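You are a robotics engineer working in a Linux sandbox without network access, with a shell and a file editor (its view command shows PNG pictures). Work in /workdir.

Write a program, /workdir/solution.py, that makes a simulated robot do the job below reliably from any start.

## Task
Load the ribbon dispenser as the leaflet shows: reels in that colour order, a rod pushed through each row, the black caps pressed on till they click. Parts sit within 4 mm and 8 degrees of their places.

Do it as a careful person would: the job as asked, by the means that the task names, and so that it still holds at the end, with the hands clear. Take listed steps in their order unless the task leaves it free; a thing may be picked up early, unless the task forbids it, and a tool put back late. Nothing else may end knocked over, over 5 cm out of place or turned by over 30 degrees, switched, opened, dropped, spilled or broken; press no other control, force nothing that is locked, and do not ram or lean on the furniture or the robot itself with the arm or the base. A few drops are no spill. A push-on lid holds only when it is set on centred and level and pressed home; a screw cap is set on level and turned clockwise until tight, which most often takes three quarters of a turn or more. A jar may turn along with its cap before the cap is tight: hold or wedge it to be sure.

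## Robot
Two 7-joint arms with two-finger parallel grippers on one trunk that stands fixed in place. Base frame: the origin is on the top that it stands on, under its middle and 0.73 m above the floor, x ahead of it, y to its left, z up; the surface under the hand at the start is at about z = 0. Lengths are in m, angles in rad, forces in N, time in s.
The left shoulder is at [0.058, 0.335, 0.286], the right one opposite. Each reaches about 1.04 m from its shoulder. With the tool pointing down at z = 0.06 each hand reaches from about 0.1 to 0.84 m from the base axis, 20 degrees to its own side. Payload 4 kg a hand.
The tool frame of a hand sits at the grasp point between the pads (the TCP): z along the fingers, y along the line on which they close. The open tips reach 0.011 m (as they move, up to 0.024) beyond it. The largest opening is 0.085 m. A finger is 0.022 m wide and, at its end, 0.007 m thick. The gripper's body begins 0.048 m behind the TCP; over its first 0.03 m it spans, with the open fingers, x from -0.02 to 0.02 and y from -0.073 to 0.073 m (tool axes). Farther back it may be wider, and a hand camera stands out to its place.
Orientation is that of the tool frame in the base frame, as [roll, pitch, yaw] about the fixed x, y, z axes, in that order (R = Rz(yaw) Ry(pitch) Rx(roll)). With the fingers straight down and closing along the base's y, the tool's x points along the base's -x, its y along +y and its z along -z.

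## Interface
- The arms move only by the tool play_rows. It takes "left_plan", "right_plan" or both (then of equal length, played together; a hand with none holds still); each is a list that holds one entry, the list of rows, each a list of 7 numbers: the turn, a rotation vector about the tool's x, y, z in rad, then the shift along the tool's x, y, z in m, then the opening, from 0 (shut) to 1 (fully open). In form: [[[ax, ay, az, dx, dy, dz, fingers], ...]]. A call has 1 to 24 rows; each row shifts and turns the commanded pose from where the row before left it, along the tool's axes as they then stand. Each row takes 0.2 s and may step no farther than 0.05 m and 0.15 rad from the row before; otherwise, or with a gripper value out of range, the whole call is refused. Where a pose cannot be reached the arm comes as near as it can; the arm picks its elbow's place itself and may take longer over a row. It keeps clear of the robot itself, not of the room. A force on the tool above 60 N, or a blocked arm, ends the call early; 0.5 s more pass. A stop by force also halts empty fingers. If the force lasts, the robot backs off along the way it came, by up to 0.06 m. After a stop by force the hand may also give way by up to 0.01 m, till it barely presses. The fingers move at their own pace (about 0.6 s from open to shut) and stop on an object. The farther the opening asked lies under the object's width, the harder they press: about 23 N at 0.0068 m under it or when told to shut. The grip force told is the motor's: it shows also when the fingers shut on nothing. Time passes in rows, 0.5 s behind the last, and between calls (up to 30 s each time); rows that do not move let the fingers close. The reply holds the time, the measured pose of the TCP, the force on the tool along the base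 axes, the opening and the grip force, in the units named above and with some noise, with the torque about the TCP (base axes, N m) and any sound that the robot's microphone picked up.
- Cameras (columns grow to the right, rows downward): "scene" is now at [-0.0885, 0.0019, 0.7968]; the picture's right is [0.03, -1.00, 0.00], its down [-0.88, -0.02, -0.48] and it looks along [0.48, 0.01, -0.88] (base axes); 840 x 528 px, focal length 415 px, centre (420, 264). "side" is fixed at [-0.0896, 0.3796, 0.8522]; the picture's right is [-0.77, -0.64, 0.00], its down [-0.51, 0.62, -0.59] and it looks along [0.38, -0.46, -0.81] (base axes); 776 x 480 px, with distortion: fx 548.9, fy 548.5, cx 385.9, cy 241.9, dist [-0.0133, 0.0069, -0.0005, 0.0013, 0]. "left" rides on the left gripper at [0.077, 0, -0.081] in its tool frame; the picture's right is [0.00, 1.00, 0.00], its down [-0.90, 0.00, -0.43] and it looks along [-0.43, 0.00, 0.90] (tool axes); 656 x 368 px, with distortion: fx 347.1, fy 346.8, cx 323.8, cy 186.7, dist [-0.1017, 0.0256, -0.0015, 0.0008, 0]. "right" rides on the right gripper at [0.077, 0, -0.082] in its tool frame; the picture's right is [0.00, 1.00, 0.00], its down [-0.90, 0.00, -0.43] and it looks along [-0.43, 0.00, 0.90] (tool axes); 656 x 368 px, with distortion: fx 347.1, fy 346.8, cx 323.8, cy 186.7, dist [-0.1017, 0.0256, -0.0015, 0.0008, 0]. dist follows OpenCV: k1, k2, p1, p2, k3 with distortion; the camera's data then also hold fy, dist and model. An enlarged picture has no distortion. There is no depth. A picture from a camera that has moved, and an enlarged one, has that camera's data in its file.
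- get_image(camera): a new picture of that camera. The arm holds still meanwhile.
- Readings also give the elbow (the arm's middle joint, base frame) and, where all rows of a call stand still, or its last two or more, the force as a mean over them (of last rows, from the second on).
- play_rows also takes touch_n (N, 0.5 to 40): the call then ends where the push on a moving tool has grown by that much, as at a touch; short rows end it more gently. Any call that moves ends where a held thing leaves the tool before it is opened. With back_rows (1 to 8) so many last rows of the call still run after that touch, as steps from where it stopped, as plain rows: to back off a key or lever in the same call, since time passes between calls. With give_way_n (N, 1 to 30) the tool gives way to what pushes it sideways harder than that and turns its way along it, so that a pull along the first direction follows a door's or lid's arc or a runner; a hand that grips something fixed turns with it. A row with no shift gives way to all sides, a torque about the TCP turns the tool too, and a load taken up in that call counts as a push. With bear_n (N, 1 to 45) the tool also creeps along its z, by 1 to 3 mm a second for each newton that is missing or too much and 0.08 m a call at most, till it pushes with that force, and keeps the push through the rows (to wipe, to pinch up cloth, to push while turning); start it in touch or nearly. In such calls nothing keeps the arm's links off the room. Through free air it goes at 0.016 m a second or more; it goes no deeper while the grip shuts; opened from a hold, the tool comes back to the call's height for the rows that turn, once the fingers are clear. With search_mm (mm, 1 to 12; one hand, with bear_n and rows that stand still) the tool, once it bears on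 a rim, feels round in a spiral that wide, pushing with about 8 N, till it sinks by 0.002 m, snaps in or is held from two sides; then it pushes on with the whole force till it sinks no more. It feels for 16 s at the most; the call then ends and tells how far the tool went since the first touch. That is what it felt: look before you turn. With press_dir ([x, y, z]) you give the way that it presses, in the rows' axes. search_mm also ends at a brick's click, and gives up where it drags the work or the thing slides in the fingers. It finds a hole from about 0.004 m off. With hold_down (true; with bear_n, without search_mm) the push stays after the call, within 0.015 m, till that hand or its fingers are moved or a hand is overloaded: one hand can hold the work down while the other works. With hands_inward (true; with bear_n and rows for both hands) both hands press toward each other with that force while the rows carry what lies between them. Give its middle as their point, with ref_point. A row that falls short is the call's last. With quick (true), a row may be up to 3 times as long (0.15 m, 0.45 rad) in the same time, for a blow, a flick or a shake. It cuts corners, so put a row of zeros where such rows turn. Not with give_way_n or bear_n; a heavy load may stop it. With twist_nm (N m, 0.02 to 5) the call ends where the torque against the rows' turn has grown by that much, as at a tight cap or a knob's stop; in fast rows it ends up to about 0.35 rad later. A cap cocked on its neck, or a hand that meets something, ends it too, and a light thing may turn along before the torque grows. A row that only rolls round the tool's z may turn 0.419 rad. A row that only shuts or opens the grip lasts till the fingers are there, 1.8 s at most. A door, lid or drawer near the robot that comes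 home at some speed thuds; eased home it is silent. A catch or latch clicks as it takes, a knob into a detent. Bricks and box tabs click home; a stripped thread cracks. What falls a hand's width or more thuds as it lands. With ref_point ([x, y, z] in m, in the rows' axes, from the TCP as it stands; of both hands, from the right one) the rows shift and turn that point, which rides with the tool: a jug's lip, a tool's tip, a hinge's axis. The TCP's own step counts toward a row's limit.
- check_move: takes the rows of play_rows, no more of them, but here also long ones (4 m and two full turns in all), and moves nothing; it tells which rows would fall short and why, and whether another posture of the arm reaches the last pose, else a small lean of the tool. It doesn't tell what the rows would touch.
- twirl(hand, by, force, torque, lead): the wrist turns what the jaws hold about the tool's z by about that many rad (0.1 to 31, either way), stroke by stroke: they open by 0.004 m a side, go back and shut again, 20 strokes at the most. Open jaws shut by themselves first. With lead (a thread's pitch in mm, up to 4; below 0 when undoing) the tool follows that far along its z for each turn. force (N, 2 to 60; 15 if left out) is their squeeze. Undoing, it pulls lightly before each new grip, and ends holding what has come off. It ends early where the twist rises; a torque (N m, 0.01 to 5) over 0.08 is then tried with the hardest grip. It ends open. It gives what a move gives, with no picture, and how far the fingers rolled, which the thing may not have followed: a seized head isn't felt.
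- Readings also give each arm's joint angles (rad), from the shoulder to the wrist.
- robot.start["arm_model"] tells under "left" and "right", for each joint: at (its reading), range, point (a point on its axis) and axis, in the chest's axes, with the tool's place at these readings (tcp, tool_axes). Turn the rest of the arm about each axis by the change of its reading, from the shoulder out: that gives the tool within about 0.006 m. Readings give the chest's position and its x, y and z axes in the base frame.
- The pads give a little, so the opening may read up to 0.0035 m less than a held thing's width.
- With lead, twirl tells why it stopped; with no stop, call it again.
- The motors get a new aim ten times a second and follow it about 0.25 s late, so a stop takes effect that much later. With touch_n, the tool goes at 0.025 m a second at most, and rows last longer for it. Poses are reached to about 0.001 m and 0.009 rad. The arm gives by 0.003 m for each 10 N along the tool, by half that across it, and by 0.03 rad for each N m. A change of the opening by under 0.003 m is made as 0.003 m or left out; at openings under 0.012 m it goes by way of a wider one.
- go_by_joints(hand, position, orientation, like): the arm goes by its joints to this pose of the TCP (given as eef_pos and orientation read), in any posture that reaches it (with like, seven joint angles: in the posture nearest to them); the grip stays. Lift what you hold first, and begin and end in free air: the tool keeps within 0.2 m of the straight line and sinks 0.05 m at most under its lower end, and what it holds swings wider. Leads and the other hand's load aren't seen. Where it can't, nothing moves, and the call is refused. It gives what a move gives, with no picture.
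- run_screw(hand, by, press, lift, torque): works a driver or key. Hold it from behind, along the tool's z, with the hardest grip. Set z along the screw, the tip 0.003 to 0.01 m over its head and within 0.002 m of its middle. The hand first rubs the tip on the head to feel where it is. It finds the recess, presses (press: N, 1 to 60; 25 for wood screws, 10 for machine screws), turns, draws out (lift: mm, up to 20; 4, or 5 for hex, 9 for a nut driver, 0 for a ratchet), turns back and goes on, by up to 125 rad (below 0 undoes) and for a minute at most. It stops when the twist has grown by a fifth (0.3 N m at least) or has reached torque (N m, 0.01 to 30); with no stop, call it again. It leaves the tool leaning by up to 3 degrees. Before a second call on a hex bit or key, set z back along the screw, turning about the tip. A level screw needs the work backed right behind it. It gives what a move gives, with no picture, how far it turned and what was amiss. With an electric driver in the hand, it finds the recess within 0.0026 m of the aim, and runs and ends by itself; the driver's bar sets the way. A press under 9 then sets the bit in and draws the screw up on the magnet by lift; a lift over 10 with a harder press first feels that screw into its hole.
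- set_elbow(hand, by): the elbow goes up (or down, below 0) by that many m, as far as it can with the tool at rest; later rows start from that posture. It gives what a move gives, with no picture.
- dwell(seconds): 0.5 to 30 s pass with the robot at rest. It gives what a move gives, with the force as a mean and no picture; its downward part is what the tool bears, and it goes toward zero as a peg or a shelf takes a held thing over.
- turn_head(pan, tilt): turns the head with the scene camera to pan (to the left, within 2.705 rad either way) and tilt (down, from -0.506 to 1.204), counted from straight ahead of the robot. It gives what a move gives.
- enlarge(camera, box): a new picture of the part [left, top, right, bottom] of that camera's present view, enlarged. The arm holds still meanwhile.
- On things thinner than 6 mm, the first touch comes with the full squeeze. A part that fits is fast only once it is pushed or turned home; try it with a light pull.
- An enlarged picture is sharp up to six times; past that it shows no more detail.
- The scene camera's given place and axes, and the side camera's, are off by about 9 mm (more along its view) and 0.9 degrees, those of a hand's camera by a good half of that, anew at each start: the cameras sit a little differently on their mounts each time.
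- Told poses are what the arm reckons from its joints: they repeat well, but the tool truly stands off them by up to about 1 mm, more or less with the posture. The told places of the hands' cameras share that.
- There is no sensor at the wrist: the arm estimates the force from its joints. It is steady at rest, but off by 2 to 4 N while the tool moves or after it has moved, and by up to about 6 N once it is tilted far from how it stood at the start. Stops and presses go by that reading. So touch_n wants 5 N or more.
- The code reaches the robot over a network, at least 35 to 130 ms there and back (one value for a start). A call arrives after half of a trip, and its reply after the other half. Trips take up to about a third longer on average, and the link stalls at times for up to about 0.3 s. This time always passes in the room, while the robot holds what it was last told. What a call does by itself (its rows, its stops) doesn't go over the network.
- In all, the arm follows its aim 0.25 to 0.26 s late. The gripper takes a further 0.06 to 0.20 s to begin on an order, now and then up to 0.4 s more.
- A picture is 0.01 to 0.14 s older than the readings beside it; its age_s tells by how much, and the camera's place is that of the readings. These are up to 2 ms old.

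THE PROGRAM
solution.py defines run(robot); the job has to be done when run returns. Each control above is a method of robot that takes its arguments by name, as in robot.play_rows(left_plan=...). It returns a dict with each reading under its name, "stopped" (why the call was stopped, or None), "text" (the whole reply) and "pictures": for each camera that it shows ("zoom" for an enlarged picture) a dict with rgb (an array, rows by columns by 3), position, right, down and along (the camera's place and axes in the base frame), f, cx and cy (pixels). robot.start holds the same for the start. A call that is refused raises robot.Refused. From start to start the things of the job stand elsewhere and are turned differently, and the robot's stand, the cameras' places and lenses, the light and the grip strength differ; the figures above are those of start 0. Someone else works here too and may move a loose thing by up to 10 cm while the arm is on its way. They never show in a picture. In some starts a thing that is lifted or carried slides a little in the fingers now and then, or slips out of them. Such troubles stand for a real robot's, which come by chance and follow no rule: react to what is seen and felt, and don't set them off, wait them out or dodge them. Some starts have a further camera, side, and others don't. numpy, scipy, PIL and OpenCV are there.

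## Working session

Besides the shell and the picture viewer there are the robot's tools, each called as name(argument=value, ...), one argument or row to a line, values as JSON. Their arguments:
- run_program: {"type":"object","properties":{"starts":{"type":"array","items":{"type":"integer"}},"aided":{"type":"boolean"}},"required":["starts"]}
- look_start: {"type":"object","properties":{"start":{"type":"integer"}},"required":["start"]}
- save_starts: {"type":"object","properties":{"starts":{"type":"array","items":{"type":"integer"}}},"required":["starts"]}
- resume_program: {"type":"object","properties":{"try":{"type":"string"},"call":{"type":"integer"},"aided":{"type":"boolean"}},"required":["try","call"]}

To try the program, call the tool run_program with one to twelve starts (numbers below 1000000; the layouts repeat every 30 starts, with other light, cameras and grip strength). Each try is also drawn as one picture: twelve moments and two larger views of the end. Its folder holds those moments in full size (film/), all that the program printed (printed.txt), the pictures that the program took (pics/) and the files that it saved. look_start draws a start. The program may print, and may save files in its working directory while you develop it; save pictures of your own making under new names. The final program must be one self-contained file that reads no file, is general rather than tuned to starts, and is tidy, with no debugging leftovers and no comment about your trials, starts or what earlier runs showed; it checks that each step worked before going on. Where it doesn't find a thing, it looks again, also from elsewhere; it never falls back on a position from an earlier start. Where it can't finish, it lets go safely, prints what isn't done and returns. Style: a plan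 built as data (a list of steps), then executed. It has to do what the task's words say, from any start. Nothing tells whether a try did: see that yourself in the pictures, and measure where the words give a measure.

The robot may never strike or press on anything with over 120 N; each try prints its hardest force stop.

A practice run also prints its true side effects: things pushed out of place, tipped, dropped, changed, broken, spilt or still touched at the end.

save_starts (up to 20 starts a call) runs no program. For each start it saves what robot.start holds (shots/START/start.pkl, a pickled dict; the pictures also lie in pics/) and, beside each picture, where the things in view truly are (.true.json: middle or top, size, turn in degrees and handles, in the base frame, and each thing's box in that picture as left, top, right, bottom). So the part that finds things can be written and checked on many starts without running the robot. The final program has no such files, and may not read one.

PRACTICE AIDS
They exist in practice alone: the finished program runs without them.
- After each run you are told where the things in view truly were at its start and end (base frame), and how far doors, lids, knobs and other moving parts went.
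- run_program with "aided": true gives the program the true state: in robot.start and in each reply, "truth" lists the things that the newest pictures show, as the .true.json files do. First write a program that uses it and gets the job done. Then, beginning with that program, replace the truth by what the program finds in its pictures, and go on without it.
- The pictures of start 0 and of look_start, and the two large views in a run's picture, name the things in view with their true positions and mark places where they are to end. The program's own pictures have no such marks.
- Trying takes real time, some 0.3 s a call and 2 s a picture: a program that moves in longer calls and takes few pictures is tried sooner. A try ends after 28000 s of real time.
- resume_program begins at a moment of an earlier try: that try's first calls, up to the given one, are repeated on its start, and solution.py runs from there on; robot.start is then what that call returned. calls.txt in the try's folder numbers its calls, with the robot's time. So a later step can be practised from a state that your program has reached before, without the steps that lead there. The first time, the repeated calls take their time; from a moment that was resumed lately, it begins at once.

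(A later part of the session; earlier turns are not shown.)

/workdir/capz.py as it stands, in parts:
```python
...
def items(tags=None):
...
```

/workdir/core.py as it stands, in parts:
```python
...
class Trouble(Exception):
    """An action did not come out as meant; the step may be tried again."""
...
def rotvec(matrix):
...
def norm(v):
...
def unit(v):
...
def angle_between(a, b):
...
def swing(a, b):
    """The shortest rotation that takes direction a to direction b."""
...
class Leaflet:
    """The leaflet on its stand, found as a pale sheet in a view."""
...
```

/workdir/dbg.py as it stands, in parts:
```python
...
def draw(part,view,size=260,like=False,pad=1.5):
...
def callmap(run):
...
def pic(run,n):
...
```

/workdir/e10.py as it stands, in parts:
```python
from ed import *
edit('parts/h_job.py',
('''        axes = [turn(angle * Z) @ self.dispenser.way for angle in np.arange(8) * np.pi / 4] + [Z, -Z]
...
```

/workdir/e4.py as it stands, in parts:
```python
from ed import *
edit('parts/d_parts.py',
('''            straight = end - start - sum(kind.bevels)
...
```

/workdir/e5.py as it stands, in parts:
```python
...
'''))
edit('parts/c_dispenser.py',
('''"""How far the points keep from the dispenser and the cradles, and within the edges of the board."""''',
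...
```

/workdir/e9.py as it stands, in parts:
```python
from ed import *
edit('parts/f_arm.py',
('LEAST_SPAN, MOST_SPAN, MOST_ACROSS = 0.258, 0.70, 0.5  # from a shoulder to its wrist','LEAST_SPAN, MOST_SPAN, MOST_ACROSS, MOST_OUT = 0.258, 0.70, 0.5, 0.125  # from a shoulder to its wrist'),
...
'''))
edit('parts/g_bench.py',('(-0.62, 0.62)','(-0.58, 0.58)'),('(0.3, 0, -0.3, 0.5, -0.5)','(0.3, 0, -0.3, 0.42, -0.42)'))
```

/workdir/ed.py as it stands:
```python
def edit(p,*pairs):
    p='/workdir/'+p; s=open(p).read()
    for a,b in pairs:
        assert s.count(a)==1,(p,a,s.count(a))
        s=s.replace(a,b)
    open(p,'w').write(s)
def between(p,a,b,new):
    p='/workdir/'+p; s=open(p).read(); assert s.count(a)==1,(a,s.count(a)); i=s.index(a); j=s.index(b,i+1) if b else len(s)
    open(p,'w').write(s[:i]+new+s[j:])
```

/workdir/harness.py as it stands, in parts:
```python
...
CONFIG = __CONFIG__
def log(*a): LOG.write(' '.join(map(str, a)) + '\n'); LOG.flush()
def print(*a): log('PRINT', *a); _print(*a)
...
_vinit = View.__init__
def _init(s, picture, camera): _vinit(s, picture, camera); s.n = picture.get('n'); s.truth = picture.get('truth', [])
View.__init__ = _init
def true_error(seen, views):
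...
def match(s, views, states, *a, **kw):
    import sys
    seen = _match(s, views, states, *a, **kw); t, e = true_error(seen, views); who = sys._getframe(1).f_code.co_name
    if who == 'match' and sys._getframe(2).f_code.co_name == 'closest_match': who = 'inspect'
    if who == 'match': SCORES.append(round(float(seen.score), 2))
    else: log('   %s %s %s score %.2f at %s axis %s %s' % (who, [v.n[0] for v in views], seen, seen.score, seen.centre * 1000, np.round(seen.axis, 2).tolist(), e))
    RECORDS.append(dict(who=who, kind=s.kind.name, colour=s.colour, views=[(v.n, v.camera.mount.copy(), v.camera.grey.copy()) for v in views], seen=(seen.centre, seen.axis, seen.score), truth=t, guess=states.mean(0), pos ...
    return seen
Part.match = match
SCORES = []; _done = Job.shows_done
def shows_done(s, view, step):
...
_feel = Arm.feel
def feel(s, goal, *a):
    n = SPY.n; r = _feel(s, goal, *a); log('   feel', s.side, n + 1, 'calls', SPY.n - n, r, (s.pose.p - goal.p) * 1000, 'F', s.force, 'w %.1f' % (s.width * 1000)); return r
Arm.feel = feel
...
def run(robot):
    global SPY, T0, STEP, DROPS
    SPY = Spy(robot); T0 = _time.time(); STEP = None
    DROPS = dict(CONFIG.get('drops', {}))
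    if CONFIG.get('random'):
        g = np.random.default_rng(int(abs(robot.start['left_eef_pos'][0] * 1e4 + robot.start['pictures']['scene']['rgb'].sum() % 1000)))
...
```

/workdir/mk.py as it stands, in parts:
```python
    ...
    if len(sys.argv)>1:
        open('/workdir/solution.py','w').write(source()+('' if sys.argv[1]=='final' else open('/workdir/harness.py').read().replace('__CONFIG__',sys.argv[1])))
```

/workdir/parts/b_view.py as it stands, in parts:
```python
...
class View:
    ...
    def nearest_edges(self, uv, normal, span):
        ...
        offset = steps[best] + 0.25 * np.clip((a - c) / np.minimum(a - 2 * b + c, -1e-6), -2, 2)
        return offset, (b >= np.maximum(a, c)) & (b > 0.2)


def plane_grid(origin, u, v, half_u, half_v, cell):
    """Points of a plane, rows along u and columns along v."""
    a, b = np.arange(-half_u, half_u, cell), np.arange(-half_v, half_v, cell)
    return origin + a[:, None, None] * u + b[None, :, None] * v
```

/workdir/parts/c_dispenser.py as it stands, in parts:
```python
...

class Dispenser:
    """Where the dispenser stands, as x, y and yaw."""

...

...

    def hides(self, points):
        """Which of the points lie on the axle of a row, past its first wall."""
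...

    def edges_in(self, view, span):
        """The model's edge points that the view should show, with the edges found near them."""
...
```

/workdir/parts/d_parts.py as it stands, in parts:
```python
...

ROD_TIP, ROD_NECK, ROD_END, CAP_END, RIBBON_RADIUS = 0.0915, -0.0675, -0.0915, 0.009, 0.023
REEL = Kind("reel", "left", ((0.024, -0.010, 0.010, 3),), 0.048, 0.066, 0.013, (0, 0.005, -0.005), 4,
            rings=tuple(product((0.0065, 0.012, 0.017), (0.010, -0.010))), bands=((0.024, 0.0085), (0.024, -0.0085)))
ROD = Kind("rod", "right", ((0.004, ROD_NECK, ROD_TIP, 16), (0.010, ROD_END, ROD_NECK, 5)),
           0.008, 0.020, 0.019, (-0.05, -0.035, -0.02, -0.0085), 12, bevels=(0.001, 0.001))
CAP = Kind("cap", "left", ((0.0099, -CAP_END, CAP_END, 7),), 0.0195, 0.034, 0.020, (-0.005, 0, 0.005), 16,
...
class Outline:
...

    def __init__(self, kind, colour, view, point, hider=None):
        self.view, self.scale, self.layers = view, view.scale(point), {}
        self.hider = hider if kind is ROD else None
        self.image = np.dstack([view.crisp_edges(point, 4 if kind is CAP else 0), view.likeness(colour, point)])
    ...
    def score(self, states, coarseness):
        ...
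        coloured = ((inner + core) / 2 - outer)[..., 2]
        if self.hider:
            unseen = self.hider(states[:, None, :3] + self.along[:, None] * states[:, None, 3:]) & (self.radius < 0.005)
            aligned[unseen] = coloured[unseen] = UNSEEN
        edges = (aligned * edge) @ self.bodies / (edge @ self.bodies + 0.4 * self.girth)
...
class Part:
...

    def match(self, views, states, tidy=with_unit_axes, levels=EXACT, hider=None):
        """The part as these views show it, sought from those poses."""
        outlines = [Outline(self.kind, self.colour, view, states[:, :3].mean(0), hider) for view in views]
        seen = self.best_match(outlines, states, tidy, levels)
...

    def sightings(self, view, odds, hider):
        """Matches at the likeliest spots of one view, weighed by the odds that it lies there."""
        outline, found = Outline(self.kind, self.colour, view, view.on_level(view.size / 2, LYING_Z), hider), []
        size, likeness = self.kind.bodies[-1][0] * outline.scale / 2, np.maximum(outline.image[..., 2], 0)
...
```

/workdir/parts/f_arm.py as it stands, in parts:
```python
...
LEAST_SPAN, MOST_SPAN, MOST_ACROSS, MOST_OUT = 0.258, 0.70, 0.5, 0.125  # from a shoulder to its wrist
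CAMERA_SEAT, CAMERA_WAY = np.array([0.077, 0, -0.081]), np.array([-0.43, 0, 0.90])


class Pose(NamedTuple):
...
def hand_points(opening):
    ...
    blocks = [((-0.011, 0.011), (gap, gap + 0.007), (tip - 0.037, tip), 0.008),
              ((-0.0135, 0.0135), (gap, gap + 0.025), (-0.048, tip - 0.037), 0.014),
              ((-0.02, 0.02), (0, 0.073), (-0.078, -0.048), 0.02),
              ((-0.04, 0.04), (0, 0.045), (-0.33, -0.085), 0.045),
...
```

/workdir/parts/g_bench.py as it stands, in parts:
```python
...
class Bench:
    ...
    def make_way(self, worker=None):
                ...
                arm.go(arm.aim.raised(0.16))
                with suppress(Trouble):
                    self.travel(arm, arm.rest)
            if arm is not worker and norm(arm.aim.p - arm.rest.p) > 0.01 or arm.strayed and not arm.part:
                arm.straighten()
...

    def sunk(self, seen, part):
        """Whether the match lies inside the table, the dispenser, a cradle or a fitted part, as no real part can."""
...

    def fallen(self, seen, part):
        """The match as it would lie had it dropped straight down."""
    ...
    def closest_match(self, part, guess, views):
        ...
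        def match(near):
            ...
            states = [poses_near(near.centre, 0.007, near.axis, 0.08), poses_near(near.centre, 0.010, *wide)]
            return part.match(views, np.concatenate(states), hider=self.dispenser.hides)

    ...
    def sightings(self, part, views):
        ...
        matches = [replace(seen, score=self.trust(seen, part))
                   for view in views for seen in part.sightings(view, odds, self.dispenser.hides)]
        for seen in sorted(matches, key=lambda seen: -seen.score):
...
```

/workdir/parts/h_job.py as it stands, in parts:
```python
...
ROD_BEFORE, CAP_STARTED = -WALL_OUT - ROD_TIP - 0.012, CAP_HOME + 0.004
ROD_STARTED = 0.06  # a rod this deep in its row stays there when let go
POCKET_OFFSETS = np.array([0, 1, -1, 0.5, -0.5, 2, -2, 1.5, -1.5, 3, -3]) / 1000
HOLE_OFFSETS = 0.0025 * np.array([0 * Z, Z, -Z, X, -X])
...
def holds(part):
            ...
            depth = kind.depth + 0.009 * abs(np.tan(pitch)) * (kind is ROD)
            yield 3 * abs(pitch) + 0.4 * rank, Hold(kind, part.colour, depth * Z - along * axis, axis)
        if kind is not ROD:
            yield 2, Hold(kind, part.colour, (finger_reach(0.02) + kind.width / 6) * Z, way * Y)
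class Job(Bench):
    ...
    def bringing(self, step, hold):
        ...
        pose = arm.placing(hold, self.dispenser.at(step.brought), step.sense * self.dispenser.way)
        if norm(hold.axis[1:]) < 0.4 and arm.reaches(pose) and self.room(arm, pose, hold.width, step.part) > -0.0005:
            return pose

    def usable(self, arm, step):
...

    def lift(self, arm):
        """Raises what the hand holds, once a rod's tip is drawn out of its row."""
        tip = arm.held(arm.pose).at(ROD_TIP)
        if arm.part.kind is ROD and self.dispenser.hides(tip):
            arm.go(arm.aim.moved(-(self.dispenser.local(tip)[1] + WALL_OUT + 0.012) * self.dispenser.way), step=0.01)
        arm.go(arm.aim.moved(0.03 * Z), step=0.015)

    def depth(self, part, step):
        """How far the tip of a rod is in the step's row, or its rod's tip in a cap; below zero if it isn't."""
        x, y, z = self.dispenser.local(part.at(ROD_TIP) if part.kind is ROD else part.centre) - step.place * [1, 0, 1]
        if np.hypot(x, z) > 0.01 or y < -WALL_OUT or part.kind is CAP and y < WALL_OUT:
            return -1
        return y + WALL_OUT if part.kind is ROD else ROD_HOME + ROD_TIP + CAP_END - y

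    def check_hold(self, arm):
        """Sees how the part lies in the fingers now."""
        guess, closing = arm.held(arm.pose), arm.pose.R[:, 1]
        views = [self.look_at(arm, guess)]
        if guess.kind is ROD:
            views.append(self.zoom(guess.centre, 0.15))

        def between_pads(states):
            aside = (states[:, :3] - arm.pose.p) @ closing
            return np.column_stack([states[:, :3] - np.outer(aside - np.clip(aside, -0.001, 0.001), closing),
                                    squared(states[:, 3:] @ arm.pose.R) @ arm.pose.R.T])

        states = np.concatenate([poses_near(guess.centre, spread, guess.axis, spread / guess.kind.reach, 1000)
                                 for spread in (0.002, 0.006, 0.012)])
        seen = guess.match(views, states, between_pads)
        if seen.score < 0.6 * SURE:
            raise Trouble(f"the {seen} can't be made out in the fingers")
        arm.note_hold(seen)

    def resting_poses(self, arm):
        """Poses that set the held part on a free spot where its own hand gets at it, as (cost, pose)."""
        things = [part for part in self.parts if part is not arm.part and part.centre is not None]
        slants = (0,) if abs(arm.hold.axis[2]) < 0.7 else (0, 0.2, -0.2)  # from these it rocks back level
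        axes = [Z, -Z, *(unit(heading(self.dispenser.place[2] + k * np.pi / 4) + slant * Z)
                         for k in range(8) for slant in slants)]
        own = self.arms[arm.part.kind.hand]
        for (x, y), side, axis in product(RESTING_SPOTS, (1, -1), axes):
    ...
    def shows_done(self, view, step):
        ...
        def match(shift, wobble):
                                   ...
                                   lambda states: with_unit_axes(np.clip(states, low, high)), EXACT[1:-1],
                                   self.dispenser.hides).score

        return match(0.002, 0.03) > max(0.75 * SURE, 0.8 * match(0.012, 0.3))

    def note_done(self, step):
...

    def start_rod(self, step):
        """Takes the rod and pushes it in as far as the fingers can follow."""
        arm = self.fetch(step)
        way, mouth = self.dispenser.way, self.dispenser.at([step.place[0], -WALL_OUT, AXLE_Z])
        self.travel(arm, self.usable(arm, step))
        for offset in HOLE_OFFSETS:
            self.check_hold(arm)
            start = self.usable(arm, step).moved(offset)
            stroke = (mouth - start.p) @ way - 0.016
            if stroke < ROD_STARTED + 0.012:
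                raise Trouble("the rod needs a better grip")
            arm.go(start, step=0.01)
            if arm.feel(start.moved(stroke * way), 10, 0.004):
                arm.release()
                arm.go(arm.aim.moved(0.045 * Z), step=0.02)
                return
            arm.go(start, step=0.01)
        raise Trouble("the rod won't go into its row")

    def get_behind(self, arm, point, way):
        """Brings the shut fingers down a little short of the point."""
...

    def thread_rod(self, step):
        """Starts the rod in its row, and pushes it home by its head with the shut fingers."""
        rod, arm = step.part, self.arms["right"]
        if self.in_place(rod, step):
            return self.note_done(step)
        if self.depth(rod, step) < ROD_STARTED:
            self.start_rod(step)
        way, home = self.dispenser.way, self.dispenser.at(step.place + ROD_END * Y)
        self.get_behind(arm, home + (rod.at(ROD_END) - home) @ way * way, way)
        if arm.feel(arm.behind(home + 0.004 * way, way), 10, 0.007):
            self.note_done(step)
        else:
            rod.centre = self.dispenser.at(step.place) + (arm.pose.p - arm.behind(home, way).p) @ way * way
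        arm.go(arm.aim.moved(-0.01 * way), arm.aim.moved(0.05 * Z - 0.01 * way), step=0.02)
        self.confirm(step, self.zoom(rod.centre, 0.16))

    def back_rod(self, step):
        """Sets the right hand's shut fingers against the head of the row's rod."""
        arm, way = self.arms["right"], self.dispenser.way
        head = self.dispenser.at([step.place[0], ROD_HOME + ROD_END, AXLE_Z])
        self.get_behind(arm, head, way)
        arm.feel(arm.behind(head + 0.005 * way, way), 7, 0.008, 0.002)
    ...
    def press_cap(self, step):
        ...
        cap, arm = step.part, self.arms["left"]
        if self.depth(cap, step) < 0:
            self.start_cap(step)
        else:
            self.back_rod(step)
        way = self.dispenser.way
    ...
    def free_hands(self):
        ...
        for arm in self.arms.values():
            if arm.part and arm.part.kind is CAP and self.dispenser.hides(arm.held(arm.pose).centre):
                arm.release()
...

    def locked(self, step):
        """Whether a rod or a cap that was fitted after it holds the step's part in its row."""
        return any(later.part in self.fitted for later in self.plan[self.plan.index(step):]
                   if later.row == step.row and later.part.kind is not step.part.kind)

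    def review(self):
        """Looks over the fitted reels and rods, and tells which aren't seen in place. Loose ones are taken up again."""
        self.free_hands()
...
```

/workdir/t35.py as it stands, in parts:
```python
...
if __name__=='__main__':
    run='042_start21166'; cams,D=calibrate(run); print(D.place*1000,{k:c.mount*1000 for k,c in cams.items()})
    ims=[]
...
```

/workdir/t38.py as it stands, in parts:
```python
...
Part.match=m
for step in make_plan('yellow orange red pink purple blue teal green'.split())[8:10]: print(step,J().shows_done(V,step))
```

```bash
cd /workdir && python3 - <<'EOF'
from ed import *
# --- view
edit('parts/b_view.py',('''        return offset, (b >= np.maximum(a, c)) & (b > 0.2)
''','''        return offset, (b >= np.maximum(a, c)) & (b > 0.2)

    def gauge(self, point, way, radius):
        """Moves a point of a round shaft's axis along its ray, to where the shaft is as wide as it is seen."""
        line, across = point + np.linspace(-0.004, 0.004, 15)[:, None] * way, unit(np.cross(way, point - self.eye))
        left, right = (self.project(line + side * radius * across) for side in (-1, 1))
        (a, found_a), (b, found_b) = (self.nearest_edges(uv, unit(right - left), 45) for uv in (left, right))
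        if np.mean(found_a & found_b) < 0.6:
            raise Trouble("the shaft's edges can't be made out")
        return self.eye + (point - self.eye) / np.median(1 + (b - a) / norm(right - left))
'''))
# --- dispenser
between('parts/c_dispenser.py','    def hides(self, points):','    def edges_in',
'''    def entry(self, centre, axis):
        """Where along their axes rods pass into a row through its first wall; at infinity if they don't."""
        centre, axis = self.local(centre), axis @ self.axes
        along = -(WALL_OUT + centre[..., 1]) / np.maximum(axis[..., 1], 0.9)
        return np.where((off_axle(centre + along[..., None] * axis) < 0.006) & (axis[..., 1] > 0.9), along, np.inf)

    def on_tip(self, point):
        """Whether a cap with its middle there sits on the tip of a row's rod."""
        return off_axle(self.local(point)) < 0.008 and 0 < self.local(point)[1] - WALL_OUT < 0.025

''')
edit('parts/c_dispenser.py',('''class Dispenser:
''','''def off_axle(local):
    return np.hypot(abs(local[..., 0]) - ROW_X, local[..., 2] - AXLE_Z)


class Dispenser:
'''))
# --- parts
edit('parts/d_parts.py',
('ROD_TIP, ROD_NECK, ROD_END, CAP_END, RIBBON_RADIUS = 0.0915, -0.0675, -0.0915, 0.009, 0.023','ROD_TIP, ROD_NECK, ROD_END, ROD_RADIUS, CAP_END, RIBBON_RADIUS = 0.0915, -0.0675, -0.0915, 0.004, 0.009, 0.023'),
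('((0.004, ROD_NECK, ROD_TIP, 16),','((ROD_RADIUS, ROD_NECK, ROD_TIP, 16),'),
('0.008, 0.020, 0.019, (','0.008, 0.017, 0.019, ('),
('def __init__(self, kind, colour, view, point, hider=None):','def __init__(self, kind, colour, view, point, entry=None):'),
('self.hider = hider if kind is ROD else None','self.entry = entry if kind is ROD else None'),
('''        if self.hider:
            unseen = self.hider(states[:, None, :3] + self.along[:, None] * states[:, None, 3:]) & (self.radius < 0.005)
''','''        if self.entry:
            unseen = (self.along > self.entry(states[:, :3], states[:, 3:])[:, None] + 0.003) & (self.radius < 0.005)
'''),
('levels=EXACT, hider=None):','levels=EXACT, entry=None):'),('states[:, :3].mean(0), hider)','states[:, :3].mean(0), entry)'),
('def sightings(self, view, odds, hider):','def sightings(self, view, odds, entry):'),('LYING_Z), hider), []','LYING_Z), entry), []'))
# --- bench
between('parts/g_bench.py','    def sunk(self, seen, part):','    def fallen',
'''    def depth(self, part):
        """How far the tip of a rod is in a row; below zero if it isn't, and for other parts."""
        return ROD_TIP - self.dispenser.entry(part.centre, part.axis) if part.kind is ROD else -np.inf

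    def sunk(self, seen, part):
        """Whether the match lies inside the table, the dispenser, a cradle or a fitted part, as no real part can."""
        entry, points = max(ROD_TIP - self.depth(seen), ROD_NECK + 0.001), seen.points()
        if entry > 0 and self.dispenser.distance(seen.centre[None])[0] < 0:
            return True
        points = points[(points - seen.centre) @ seen.axis < entry]
        things = [self.dispenser, *(other for other in self.fitted if other is not part)]
        return min(points[:, 2].min(), *(thing.distance(points).min() for thing in things)) < -0.0045

''')
edit('parts/g_bench.py',('hider=self.dispenser.hides)','entry=self.dispenser.entry)'),('odds, self.dispenser.hides)','odds, self.dispenser.entry)'))
# --- job
edit('parts/h_job.py',
('ROD_STARTED = 0.06  # a rod this deep in its row stays there when let go\n',
 'ROD_STARTED = 0.08  # a rod that is less deep in its row tips when it is let go\nROD_OVERHANG = ROD_STARTED + 0.017  # how far its tip has to stand before the TCP to get there\n'),
('''            yield 3 * abs(pitch) + 0.4 * rank, Hold(kind, part.colour, depth * Z - along * axis, axis)
''','''            hold = Hold(kind, part.colour, depth * Z - along * axis, axis)
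            if hold.points()[:, 2].min() > BODY_FRONT - 0.012:
                yield 3 * abs(pitch) + 0.4 * rank, hold
'''),
('''        if norm(hold.axis[1:]) < 0.4 and arm.reaches(pose) and self.room(arm, pose, hold.width, step.part) > -0.0005:
            return pose
''','''        fit = norm(hold.axis[1:]) < 0.4 and (hold.kind is not ROD or hold.at(ROD_TIP)[0] > ROD_OVERHANG)
        if fit and arm.reaches(pose) and self.room(arm, pose, hold.width, step.part) > -0.0005:
            return pose
'''),
('''                                   self.dispenser.hides).score

        return match(0.002, 0.03) > max(0.75 * SURE, 0.8 * match(0.012, 0.3))
''','''                                   self.dispenser.entry).score

        return match(0.002, 0.03) > max(SURE * (1 if step.part.kind is ROD else 0.75), 0.8 * match(0.012, 0.3))
'''),
('if self.depth(cap, step) < 0:\n            self.start_cap(step)\n        else:\n            self.back_rod(step)',
 'if self.dispenser.on_tip(cap.centre):\n            self.back_rod(step)\n        else:\n            self.start_cap(step)'),
('self.dispenser.hides(arm.held(arm.pose).centre)','self.dispenser.on_tip(arm.held(arm.pose).centre)'),
('''        with suppress(Trouble):
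            self.check_hold(arm)
''','''        with suppress(Trouble):
            (self.gauge_rod if arm.part.kind is ROD else self.check_hold)(arm)
'''))
between('parts/h_job.py','    def lift(self, arm):','    def resting_poses',
'''    def lift(self, arm):
        """Raises what the hand holds. A rod that is in a row is first set level and drawn out."""
        part, way = arm.held(arm.pose), self.dispenser.way
        depth = self.depth(part)
        if depth > 0:
            level = arm.aim.turned(rotvec(swing(part.axis, way)), part.at(ROD_TIP - depth))
            arm.go(level, level.moved(-(depth + 0.012) * way), step=0.01)
        arm.go(arm.aim.moved(0.03 * Z), step=0.015)

    def check_hold(self, arm):
        """Sees how a reel or a cap lies in the fingers now."""
        guess, closing = arm.held(arm.pose), arm.pose.R[:, 1]

        def between_pads(states):
            aside = (states[:, :3] - arm.pose.p) @ closing
            return np.column_stack([states[:, :3] - np.outer(aside - np.clip(aside, -0.001, 0.001), closing),
                                    squared(states[:, 3:] @ arm.pose.R) @ arm.pose.R.T])

        states = np.concatenate([poses_near(guess.centre, spread, guess.axis, spread / guess.kind.reach, 1000)
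                                 for spread in (0.002, 0.006, 0.012)])
        seen = guess.match([self.look_at(arm, guess)], states, between_pads)
        if seen.score < 0.6 * SURE:
            raise Trouble(f"the {seen} can't be made out in the fingers")
        arm.note_hold(seen)

    def gauge_rod(self, arm):
        """Sees how a rod lies in the fingers now, by following its shaft from them toward the hand's camera."""
        rod, wide, gripped = arm.held(arm.pose), arm.look(), -arm.hold.centre[0] / arm.hold.axis[0]
        points, axis = [rod.at(gripped)], rod.axis
        for _ in range(3):
            guess = points[-1] + 0.024 * axis
            points.append(self.zoom(guess, 0, wide).gauge(guess, axis, ROD_RADIUS))
            axis = unit(points[-1] - points[-2])
        grip, first, second, last = points
        axis = unit(last - first)
        if norm(np.cross(second - first, axis)) > 0.001 or norm(np.cross(grip - first, axis)) > 0.015:
            raise Trouble(f"the {rod} can't be made out in the fingers")
        arm.note_hold(replace(rod, centre=first + ((grip - first) @ axis - gripped) * axis, axis=axis))

''')
between('parts/h_job.py','    def start_rod(self, step):','    def get_behind',
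'''    def start_rod(self, step):
        """Takes the rod and pushes it in as far as the fingers can follow."""
        arm, way = self.fetch(step), self.dispenser.way
        self.travel(arm, self.usable(arm, step).moved(0.02 * Z))
        for offset in HOLE_OFFSETS:
            self.gauge_rod(arm)
            start = self.usable(arm, step).moved(offset)
            hand = self.dispenser.local(start.at(hand_points(arm.hold.width)))
            stroke = -WALL_OUT - hand[hand[:, 2] < WALL_Z + 0.005, 1].max() - 0.003
            arm.go(start, step=0.01)
            if arm.feel(start.moved(stroke * way), 10, 0.003):
                arm.release()
                arm.go(arm.aim.moved(0.045 * Z), step=0.02)
                return
            arm.go(start, step=0.01)
        raise Trouble("the rod won't go into its row")

''')
between('parts/h_job.py','    def thread_rod(self, step):','    def back_rod',
'''    def thread_rod(self, step):
        """Starts the rod in its row, and pushes it home by its head with the shut fingers."""
        rod, arm = step.part, self.arms["right"]
        if self.in_place(rod, step):
            return self.note_done(step)
        if self.depth(rod) <= 0:
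            self.start_rod(step)
        elif self.depth(rod) < ROD_STARTED or angle_between(rod.axis, self.dispenser.way) > 0.1 or step.tries % 3 == 0:
            self.fetch(step)
            raise Trouble("the rod had stuck, and has been drawn out for a new start")
        way, home = self.dispenser.way, self.dispenser.at(step.place + ROD_END * Y)
        self.get_behind(arm, home + (rod.at(ROD_END) - home) @ way * way, way)
        through = arm.feel(arm.behind(home + 0.004 * way, way), 10, 0.007)
        rod.centre = self.dispenser.at(step.place) + (arm.pose.p - arm.behind(home, way).p) @ way * way
        arm.go(arm.aim.moved(-0.01 * way), arm.aim.moved(0.05 * Z - 0.01 * way), step=0.02)
        if not through:
            raise Trouble("the rod won't go home")
        self.note_done(step)
        self.confirm(step, self.zoom(rod.centre, 0.16))

''')
between('parts/h_job.py','    def locked(self, step):','    def review',
'''    def locked(self, step):
        """Whether a rod or a cap that came after it holds the step's part in its row, or may do so."""
        later = [other.part for other in self.plan[self.plan.index(step):]
                 if other.tries and other.row == step.row and other.part.kind is not step.part.kind]
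        return any(part in self.fitted or part.centre is None or self.depth(part) > 0 for part in later)

''')
edit('parts/f_arm.py',('CAMERA_SEAT, CAMERA_WAY = np.array([0.077, 0, -0.081]), np.array([-0.43, 0, 0.90])\n','CAMERA_SEAT, CAMERA_WAY = np.array([0.077, 0, -0.081]), np.array([-0.43, 0, 0.90])\nBODY_FRONT = -0.048  # where the gripper\'s body begins, behind the TCP\n'),
('(-0.048, tip - 0.037)','(BODY_FRONT, tip - 0.037)'),('(-0.078, -0.048)','(-0.078, BODY_FRONT)'))
edit('harness.py',('SCORES = []; _done','''_gauge = Job.gauge_rod
def gauge_rod(s, arm):
    before = arm.hold
    try: _gauge(s, arm)
    except Trouble as t: log('   GAUGE failed', SPY.n, t); raise
    seen = arm.held(arm.pose); log('   gauge', SPY.n, 'hold', before.centre * 1000, '%.3f ->' % before.axis[2], arm.hold.centre * 1000, '%.3f' % arm.hold.axis[2], true_error(seen, [LASTVIEW])[1], 'tilt %.1f' % np.degrees(np.arccos(seen.axis[2])))
Job.gauge_rod = gauge_rod
SCORES = []; _done'''),
("s.truth = picture.get('truth', [])\n","s.truth = picture.get('truth', []); globals()['LASTVIEW'] = s\n"))
EOF
grep -n "hides\|hider" parts/*.py; python3 mk.py; python3 lint.py; awk 'length>120' parts/*.py
cat > t39.py <<'EOF'
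from t35 import *
run='042_start21166'; cams,D=calibrate(run); M=callmap(run)
class J(Job):
    def __init__(s): s.dispenser=D; s.scene=cams['scene']; s.fitted=[]; s.misses=[]; s.plan=make_plan('yellow orange red pink purple blue teal green'.split()); s.parts=[x.part for x in s.plan]; s.leaflet=Leaflet(View(pic(run,6),cams['scene']))
j=J()
for st in j.plan[:9]: j.note_done(st)
step=j.plan[9]; rod=step.part; print(j.shows_done(View(pic(run,272),cams['scene']),step), j.shows_done(View(pic(run,272),cams['scene']),j.plan[8]))
V=[View(pic(run,n),cams['right']) for n in(274,277)]; ims=[]
for y in(-0.085,-0.07,-0.05,-0.02,-0.0055):
    g=replace(rod,centre=D.at([-0.04,y,0.042]),axis=D.way); s=j.closest_match(rod,g,V); print(y,'%.2f'%s.score,D.local(s.centre)*1000,np.round(s.axis,2).tolist(),'depth %.3f'%j.depth(s),j.sunk(s,rod))
    if y==-0.085: ims+=[draw(s,v,400) for v in V]
for v in V+[View(pic(run,272),cams['scene'])]:
    for g in j.sightings(rod,[v])[:2]:
        s=j.closest_match(rod,g,V); print('sight %.2f'%g.score,D.local(g.centre)*1000,'%.2f'%s.score,D.local(s.centre)*1000,np.round(s.axis,2).tolist(),'depth %.3f'%j.depth(s),j.sunk(s,rod))
mont(ims,2,'v.png')
EOF
python3 t39.py
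```

```text
parts/a_base.py:82:    """Which of the points a box hides from the eye."""
unused: ['run']
False True
-0.085 0.54 [-40.4 -82.9  38.9] [0.04, 0.98, 0.2] depth 0.081 False
-0.07 0.54 [-40.5 -83.   38.7] [0.03, 0.98, 0.2] depth 0.081 False
-0.05 0.53 [-40.5 -81.1  37.9] [0.04, 0.99, 0.17] depth 0.083 False
-0.02 0.34 [-38.9  -7.3  40.1] [-0.01, 0.99, -0.11] depth 0.158 False
-0.0055 0.35 [-35.6 -14.8  21.4] [0.04, 0.93, -0.36] depth 0.154 False
sight 0.31 [-54.6  75.9  28. ] 0.37 [-38.9  73.7  31. ] [-0.02, 1.0, -0.05] depth 0.238 True
sight 0.31 [31.4 -3.3 28. ] 0.43 [ 39.  -18.1  14.1] [-0.02, 0.93, -0.37] depth 0.151 True
sight 0.28 [ 71.5 125.2  28. ] 0.17 [ 73.2 129.   26.1] [0.13, 0.99, -0.09] depth 0.296 True
sight 0.44 [-37.  -83.9  28. ] 0.54 [-40.5 -82.9  38.8] [0.04, 0.98, 0.2] depth 0.081 False
sight 0.35 [-86.6 -74.4  28. ] 0.26 [-79.5 -64.   21.2] [0.01, 1.0, -0.04] depth -inf False
```

```bash
cd /workdir && python3 - <<'EOF'
from ed import *
edit('parts/c_dispenser.py',('''        return np.where((off_axle(centre + along[..., None] * axis) < 0.006) & (axis[..., 1] > 0.9), along, np.inf)
''','''        passes = (off_axle(centre + along[..., None] * axis) < 0.006) & (axis[..., 1] > 0.96)
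        return np.where(passes & (along > ROD_NECK - 0.005), along, np.inf)
'''))
edit('parts/g_bench.py',('max(ROD_TIP - self.depth(seen), ROD_NECK + 0.001), seen.points()','ROD_TIP - self.depth(seen), seen.points()'))
edit('harness.py',('''    n = SPY.n; r = _feel(s, goal, *a);''','''    import sys
    if sys._getframe(1).f_code.co_name == 'start_rod' and FAULTS.get(STEP.row):
        kind, v = FAULTS[STEP.row].pop(0); way = JOB.dispenser.way; log('   FAULT', kind, v)
        if kind == 'shallow': goal = goal.moved(-(JOB.depth(s.held(goal)) - v) * way)
        else: s.go(s.aim.moved(np.array(v))); goal = goal.moved(np.array(v))
    n = SPY.n; r = _feel(s, goal, *a);'''),
('global SPY, T0, STEP, DROPS','global SPY, T0, STEP, DROPS, FAULTS'),
("    DROPS = dict(CONFIG.get('drops', {}))\n","    DROPS = dict(CONFIG.get('drops', {})); FAULTS = {k: list(v) for k, v in CONFIG.get('faults', {}).items()}\n"))
EOF
python3 mk.py "{'faults':{'far':[('shallow',0.074),('off',[0,0,-0.007])],'near':[('off',[0,0,0.006]),('shallow',0.055)]}}"; python3 t39.py | tail -5
```

```text
sight 0.30 [ 37.5 -11.8  28. ] 0.41 [ 34.5 -16.1  30.3] [-0.08, 0.98, -0.16] depth 0.149 True
sight 0.29 [-43.3 -91.3  28. ] 0.27 [-40.5 -83.2  34.8] [-0.04, -1.0, -0.09] depth -inf True
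sight 0.29 [-37.  -85.7  28. ] 0.27 [-40.5 -83.2  34.7] [-0.04, -1.0, -0.09] depth -inf True
sight 0.44 [-37.  -83.9  28. ] 0.54 [-40.4 -82.9  38.7] [0.04, 0.98, 0.2] depth 0.081 False
sight 0.35 [-86.6 -74.4  28. ] 0.26 [-79.5 -64.   21.2] [0.01, 1.0, -0.04] depth -inf False
```

run_program(
  starts=[21166,21133,21034],
  aided=true,
)

```text
start 21166: the program ran to its end; ended at 791 s after 504 calls; force stops 0; side effects: none; picture: runs/045_start21166/film.png
truly, at the start (base frame, m): green ribbon reel middle [0.242, 0.296, 0.036], turned 0.0 degrees; teal ribbon reel middle [0.337, 0.14, 0.036], turned 0.0 degrees; blue ribbon reel middle [0.242, 0.192, 0.036], turned 0.0 degrees; purple ribbon reel middle [0.337, 0.244, 0.036], turned 0.0 degrees; wooden rod middle [0.203, -0.238, 0.027], turned -157.0 degrees; pink ribbon reel middle [0.242, 0.244, 0.036], turned 0.0 degrees; red ribbon reel middle [0.337, 0.296, 0.036], turned 0.0 degrees; orange ribbon reel middle [0.242, 0.14, 0.036], turned 0.0 degrees; yellow ribbon reel middle [0.337, 0.192, 0.036], turned 0.0 degrees; wooden rod middle [0.161, -0.238, 0.027], turned -157.0 degrees; black end cap middle [0.172, 0.104, 0.022], turned 0.0 degrees; black end cap middle [0.172, 0.159, 0.022], turned 0.0 degrees; ribbon leaflet middle [0.551, -0.022, 0.133], turned -91.0 degrees; ribbon dispenser middle [0.285, -0.02, 0.036], turned -90.0 degrees; ribbon work board middle [0.275, -0.02, 0.013], turned -90.0 degrees
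truly, at the end (base frame, m): green ribbon reel middle [0.245, 0.029, 0.042], turned 180.0 degrees; teal ribbon reel middle [0.245, -0.003, 0.042], turned 0.0 degrees; blue ribbon reel middle [0.246, -0.036, 0.042], turned 0.0 degrees; purple ribbon reel middle [0.246, -0.067, 0.042], turned 0.0 degrees; wooden rod middle [0.325, -0.025, 0.041], turned 180.0 degrees; pink ribbon reel middle [0.325, 0.029, 0.042], turned -180.0 degrees; red ribbon reel middle [0.326, -0.003, 0.042], turned 0.0 degrees; orange ribbon reel middle [0.325, -0.035, 0.042], turned 0.0 degrees; yellow ribbon reel middle [0.324, -0.067, 0.042], turned 0.0 degrees; wooden rod middle [0.245, -0.025, 0.041], turned -180.0 degrees; black end cap middle [0.245, 0.064, 0.041], turned 0.0 degrees; black end cap middle [0.325, 0.064, 0.041], turned 0.0 degrees
wood rod of the far row: the rod won't go home
orange reel of the far row: no longer seen in its place
wood rod of the far row: the rod had stuck, and has been drawn out for a new start
wood rod of the near row: the rod won't go home
wood rod of the near row: the rod had stuck, and has been drawn out for a new start
Done: the dispenser is loaded.

start 21133: the program ran to its end; ended at 759 s after 455 calls; force stops 0; side effects: none; picture: runs/045_start21133/film.png
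truly, at the start (base frame, m): green ribbon reel middle [0.292, 0.246, 0.036], turned 0.0 degrees; teal ribbon reel middle [0.387, 0.09, 0.036], turned 0.0 degrees; blue ribbon reel middle [0.292, 0.142, 0.036], turned 0.0 degrees; purple ribbon reel middle [0.387, 0.194, 0.036], turned 0.0 degrees; wooden rod middle [0.253, -0.288, 0.027], turned -157.0 degrees; pink ribbon reel middle [0.292, 0.194, 0.036], turned 0.0 degrees; red ribbon reel middle [0.387, 0.246, 0.036], turned 0.0 degrees; orange ribbon reel middle [0.292, 0.09, 0.036], turned 0.0 degrees; yellow ribbon reel middle [0.387, 0.142, 0.036], turned 0.0 degrees; wooden rod middle [0.211, -0.288, 0.027], turned -157.0 degrees; black end cap middle [0.222, 0.054, 0.022], turned 0.0 degrees; black end cap middle [0.222, 0.109, 0.022], turned 0.0 degrees; ribbon leaflet middle [0.591, -0.066, 0.133], turned -94.0 degrees; ribbon dispenser middle [0.335, -0.07, 0.036], turned -90.0 degrees; ribbon work board middle [0.325, -0.07, 0.013], turned -90.0 degrees
truly, at the end (base frame, m): green ribbon reel middle [0.296, -0.021, 0.042], turned 0.0 degrees; teal ribbon reel middle [0.295, -0.053, 0.042], turned 0.0 degrees; blue ribbon reel middle [0.296, -0.085, 0.042], turned 0.0 degrees; purple ribbon reel middle [0.295, -0.117, 0.042], turned 0.0 degrees; wooden rod middle [0.375, -0.075, 0.041], turned 180.0 degrees; pink ribbon reel middle [0.376, -0.021, 0.042], turned 0.0 degrees; red ribbon reel middle [0.375, -0.054, 0.042], turned 0.0 degrees; orange ribbon reel middle [0.375, -0.085, 0.042], turned 0.0 degrees; yellow ribbon reel middle [0.374, -0.117, 0.042], turned 0.0 degrees; wooden rod middle [0.295, -0.075, 0.041], turned 180.0 degrees; black end cap middle [0.295, 0.014, 0.041], turned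 0.0 degrees; black end cap middle [0.375, 0.013, 0.041], turned 0.0 degrees
teal reel of the near row: the teal reel slipped out of the fingers
Once more: the left arm was stopped: stopped in row 3 (left hand): the held thing left the tool; the commanded pose is now the measured one
wood rod of the far row: the rod won't go home
yellow reel of the far row: no longer seen in its place
orange reel of the far row: no longer seen in its place
wood rod of the far row: the rod had stuck, and has been drawn out for a new start
Done: the dispenser is loaded.

start 21034: the program ran to its end; ended at 910 s after 556 calls; force stops 0; side effects: none; picture: runs/045_start21034/film.png
truly, at the start (base frame, m): green ribbon reel middle [0.242, 0.296, 0.036], turned 0.0 degrees; teal ribbon reel middle [0.337, 0.14, 0.036], turned 0.0 degrees; blue ribbon reel middle [0.242, 0.192, 0.036], turned 0.0 degrees; purple ribbon reel middle [0.337, 0.244, 0.036], turned 0.0 degrees; wooden rod middle [0.203, -0.238, 0.027], turned -157.0 degrees; pink ribbon reel middle [0.242, 0.244, 0.036], turned 0.0 degrees; red ribbon reel middle [0.337, 0.296, 0.036], turned 0.0 degrees; orange ribbon reel middle [0.242, 0.14, 0.036], turned 0.0 degrees; yellow ribbon reel middle [0.337, 0.192, 0.036], turned 0.0 degrees; wooden rod middle [0.161, -0.238, 0.027], turned -157.0 degrees; black end cap middle [0.172, 0.104, 0.022], turned 0.0 degrees; black end cap middle [0.172, 0.159, 0.022], turned 0.0 degrees; ribbon leaflet middle [0.554, 0.026, 0.133], turned -87.0 degrees; ribbon dispenser middle [0.285, -0.02, 0.036], turned -90.0 degrees; ribbon work board middle [0.275, -0.02, 0.013], turned -90.0 degrees
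truly, at the end (base frame, m): green ribbon reel middle [0.244, 0.029, 0.042], turned 180.0 degrees; teal ribbon reel middle [0.245, -0.003, 0.042], turned 0.0 degrees; blue ribbon reel middle [0.246, -0.036, 0.042], turned 180.0 degrees; purple ribbon reel middle [0.245, -0.067, 0.042], turned 0.0 degrees; wooden rod middle [0.325, -0.025, 0.041], turned -180.0 degrees; pink ribbon reel middle [0.324, 0.029, 0.042], turned -180.0 degrees; red ribbon reel middle [0.325, -0.003, 0.042], turned 0.0 degrees; orange ribbon reel middle [0.325, -0.035, 0.042], turned 0.0 degrees; yellow ribbon reel middle [0.325, -0.067, 0.042], turned 0.0 degrees; wooden rod middle [0.245, -0.025, 0.041], turned -180.0 degrees; black end cap middle [0.245, 0.064, 0.041], turned 0.0 degrees; black end cap middle [0.325, 0.064, 0.041], turned 0.0 degrees
wood rod of the far row: the rod won't go home
orange reel of the far row: no longer seen in its place
wood rod of the far row: the rod had stuck, and has been drawn out for a new start
wood rod of the near row: the rod won't go home
wood rod of the near row: the rod had stuck, and has been drawn out for a new start
black cap of the far row: the black cap needs a better grip
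Done: the dispenser is loaded.
```

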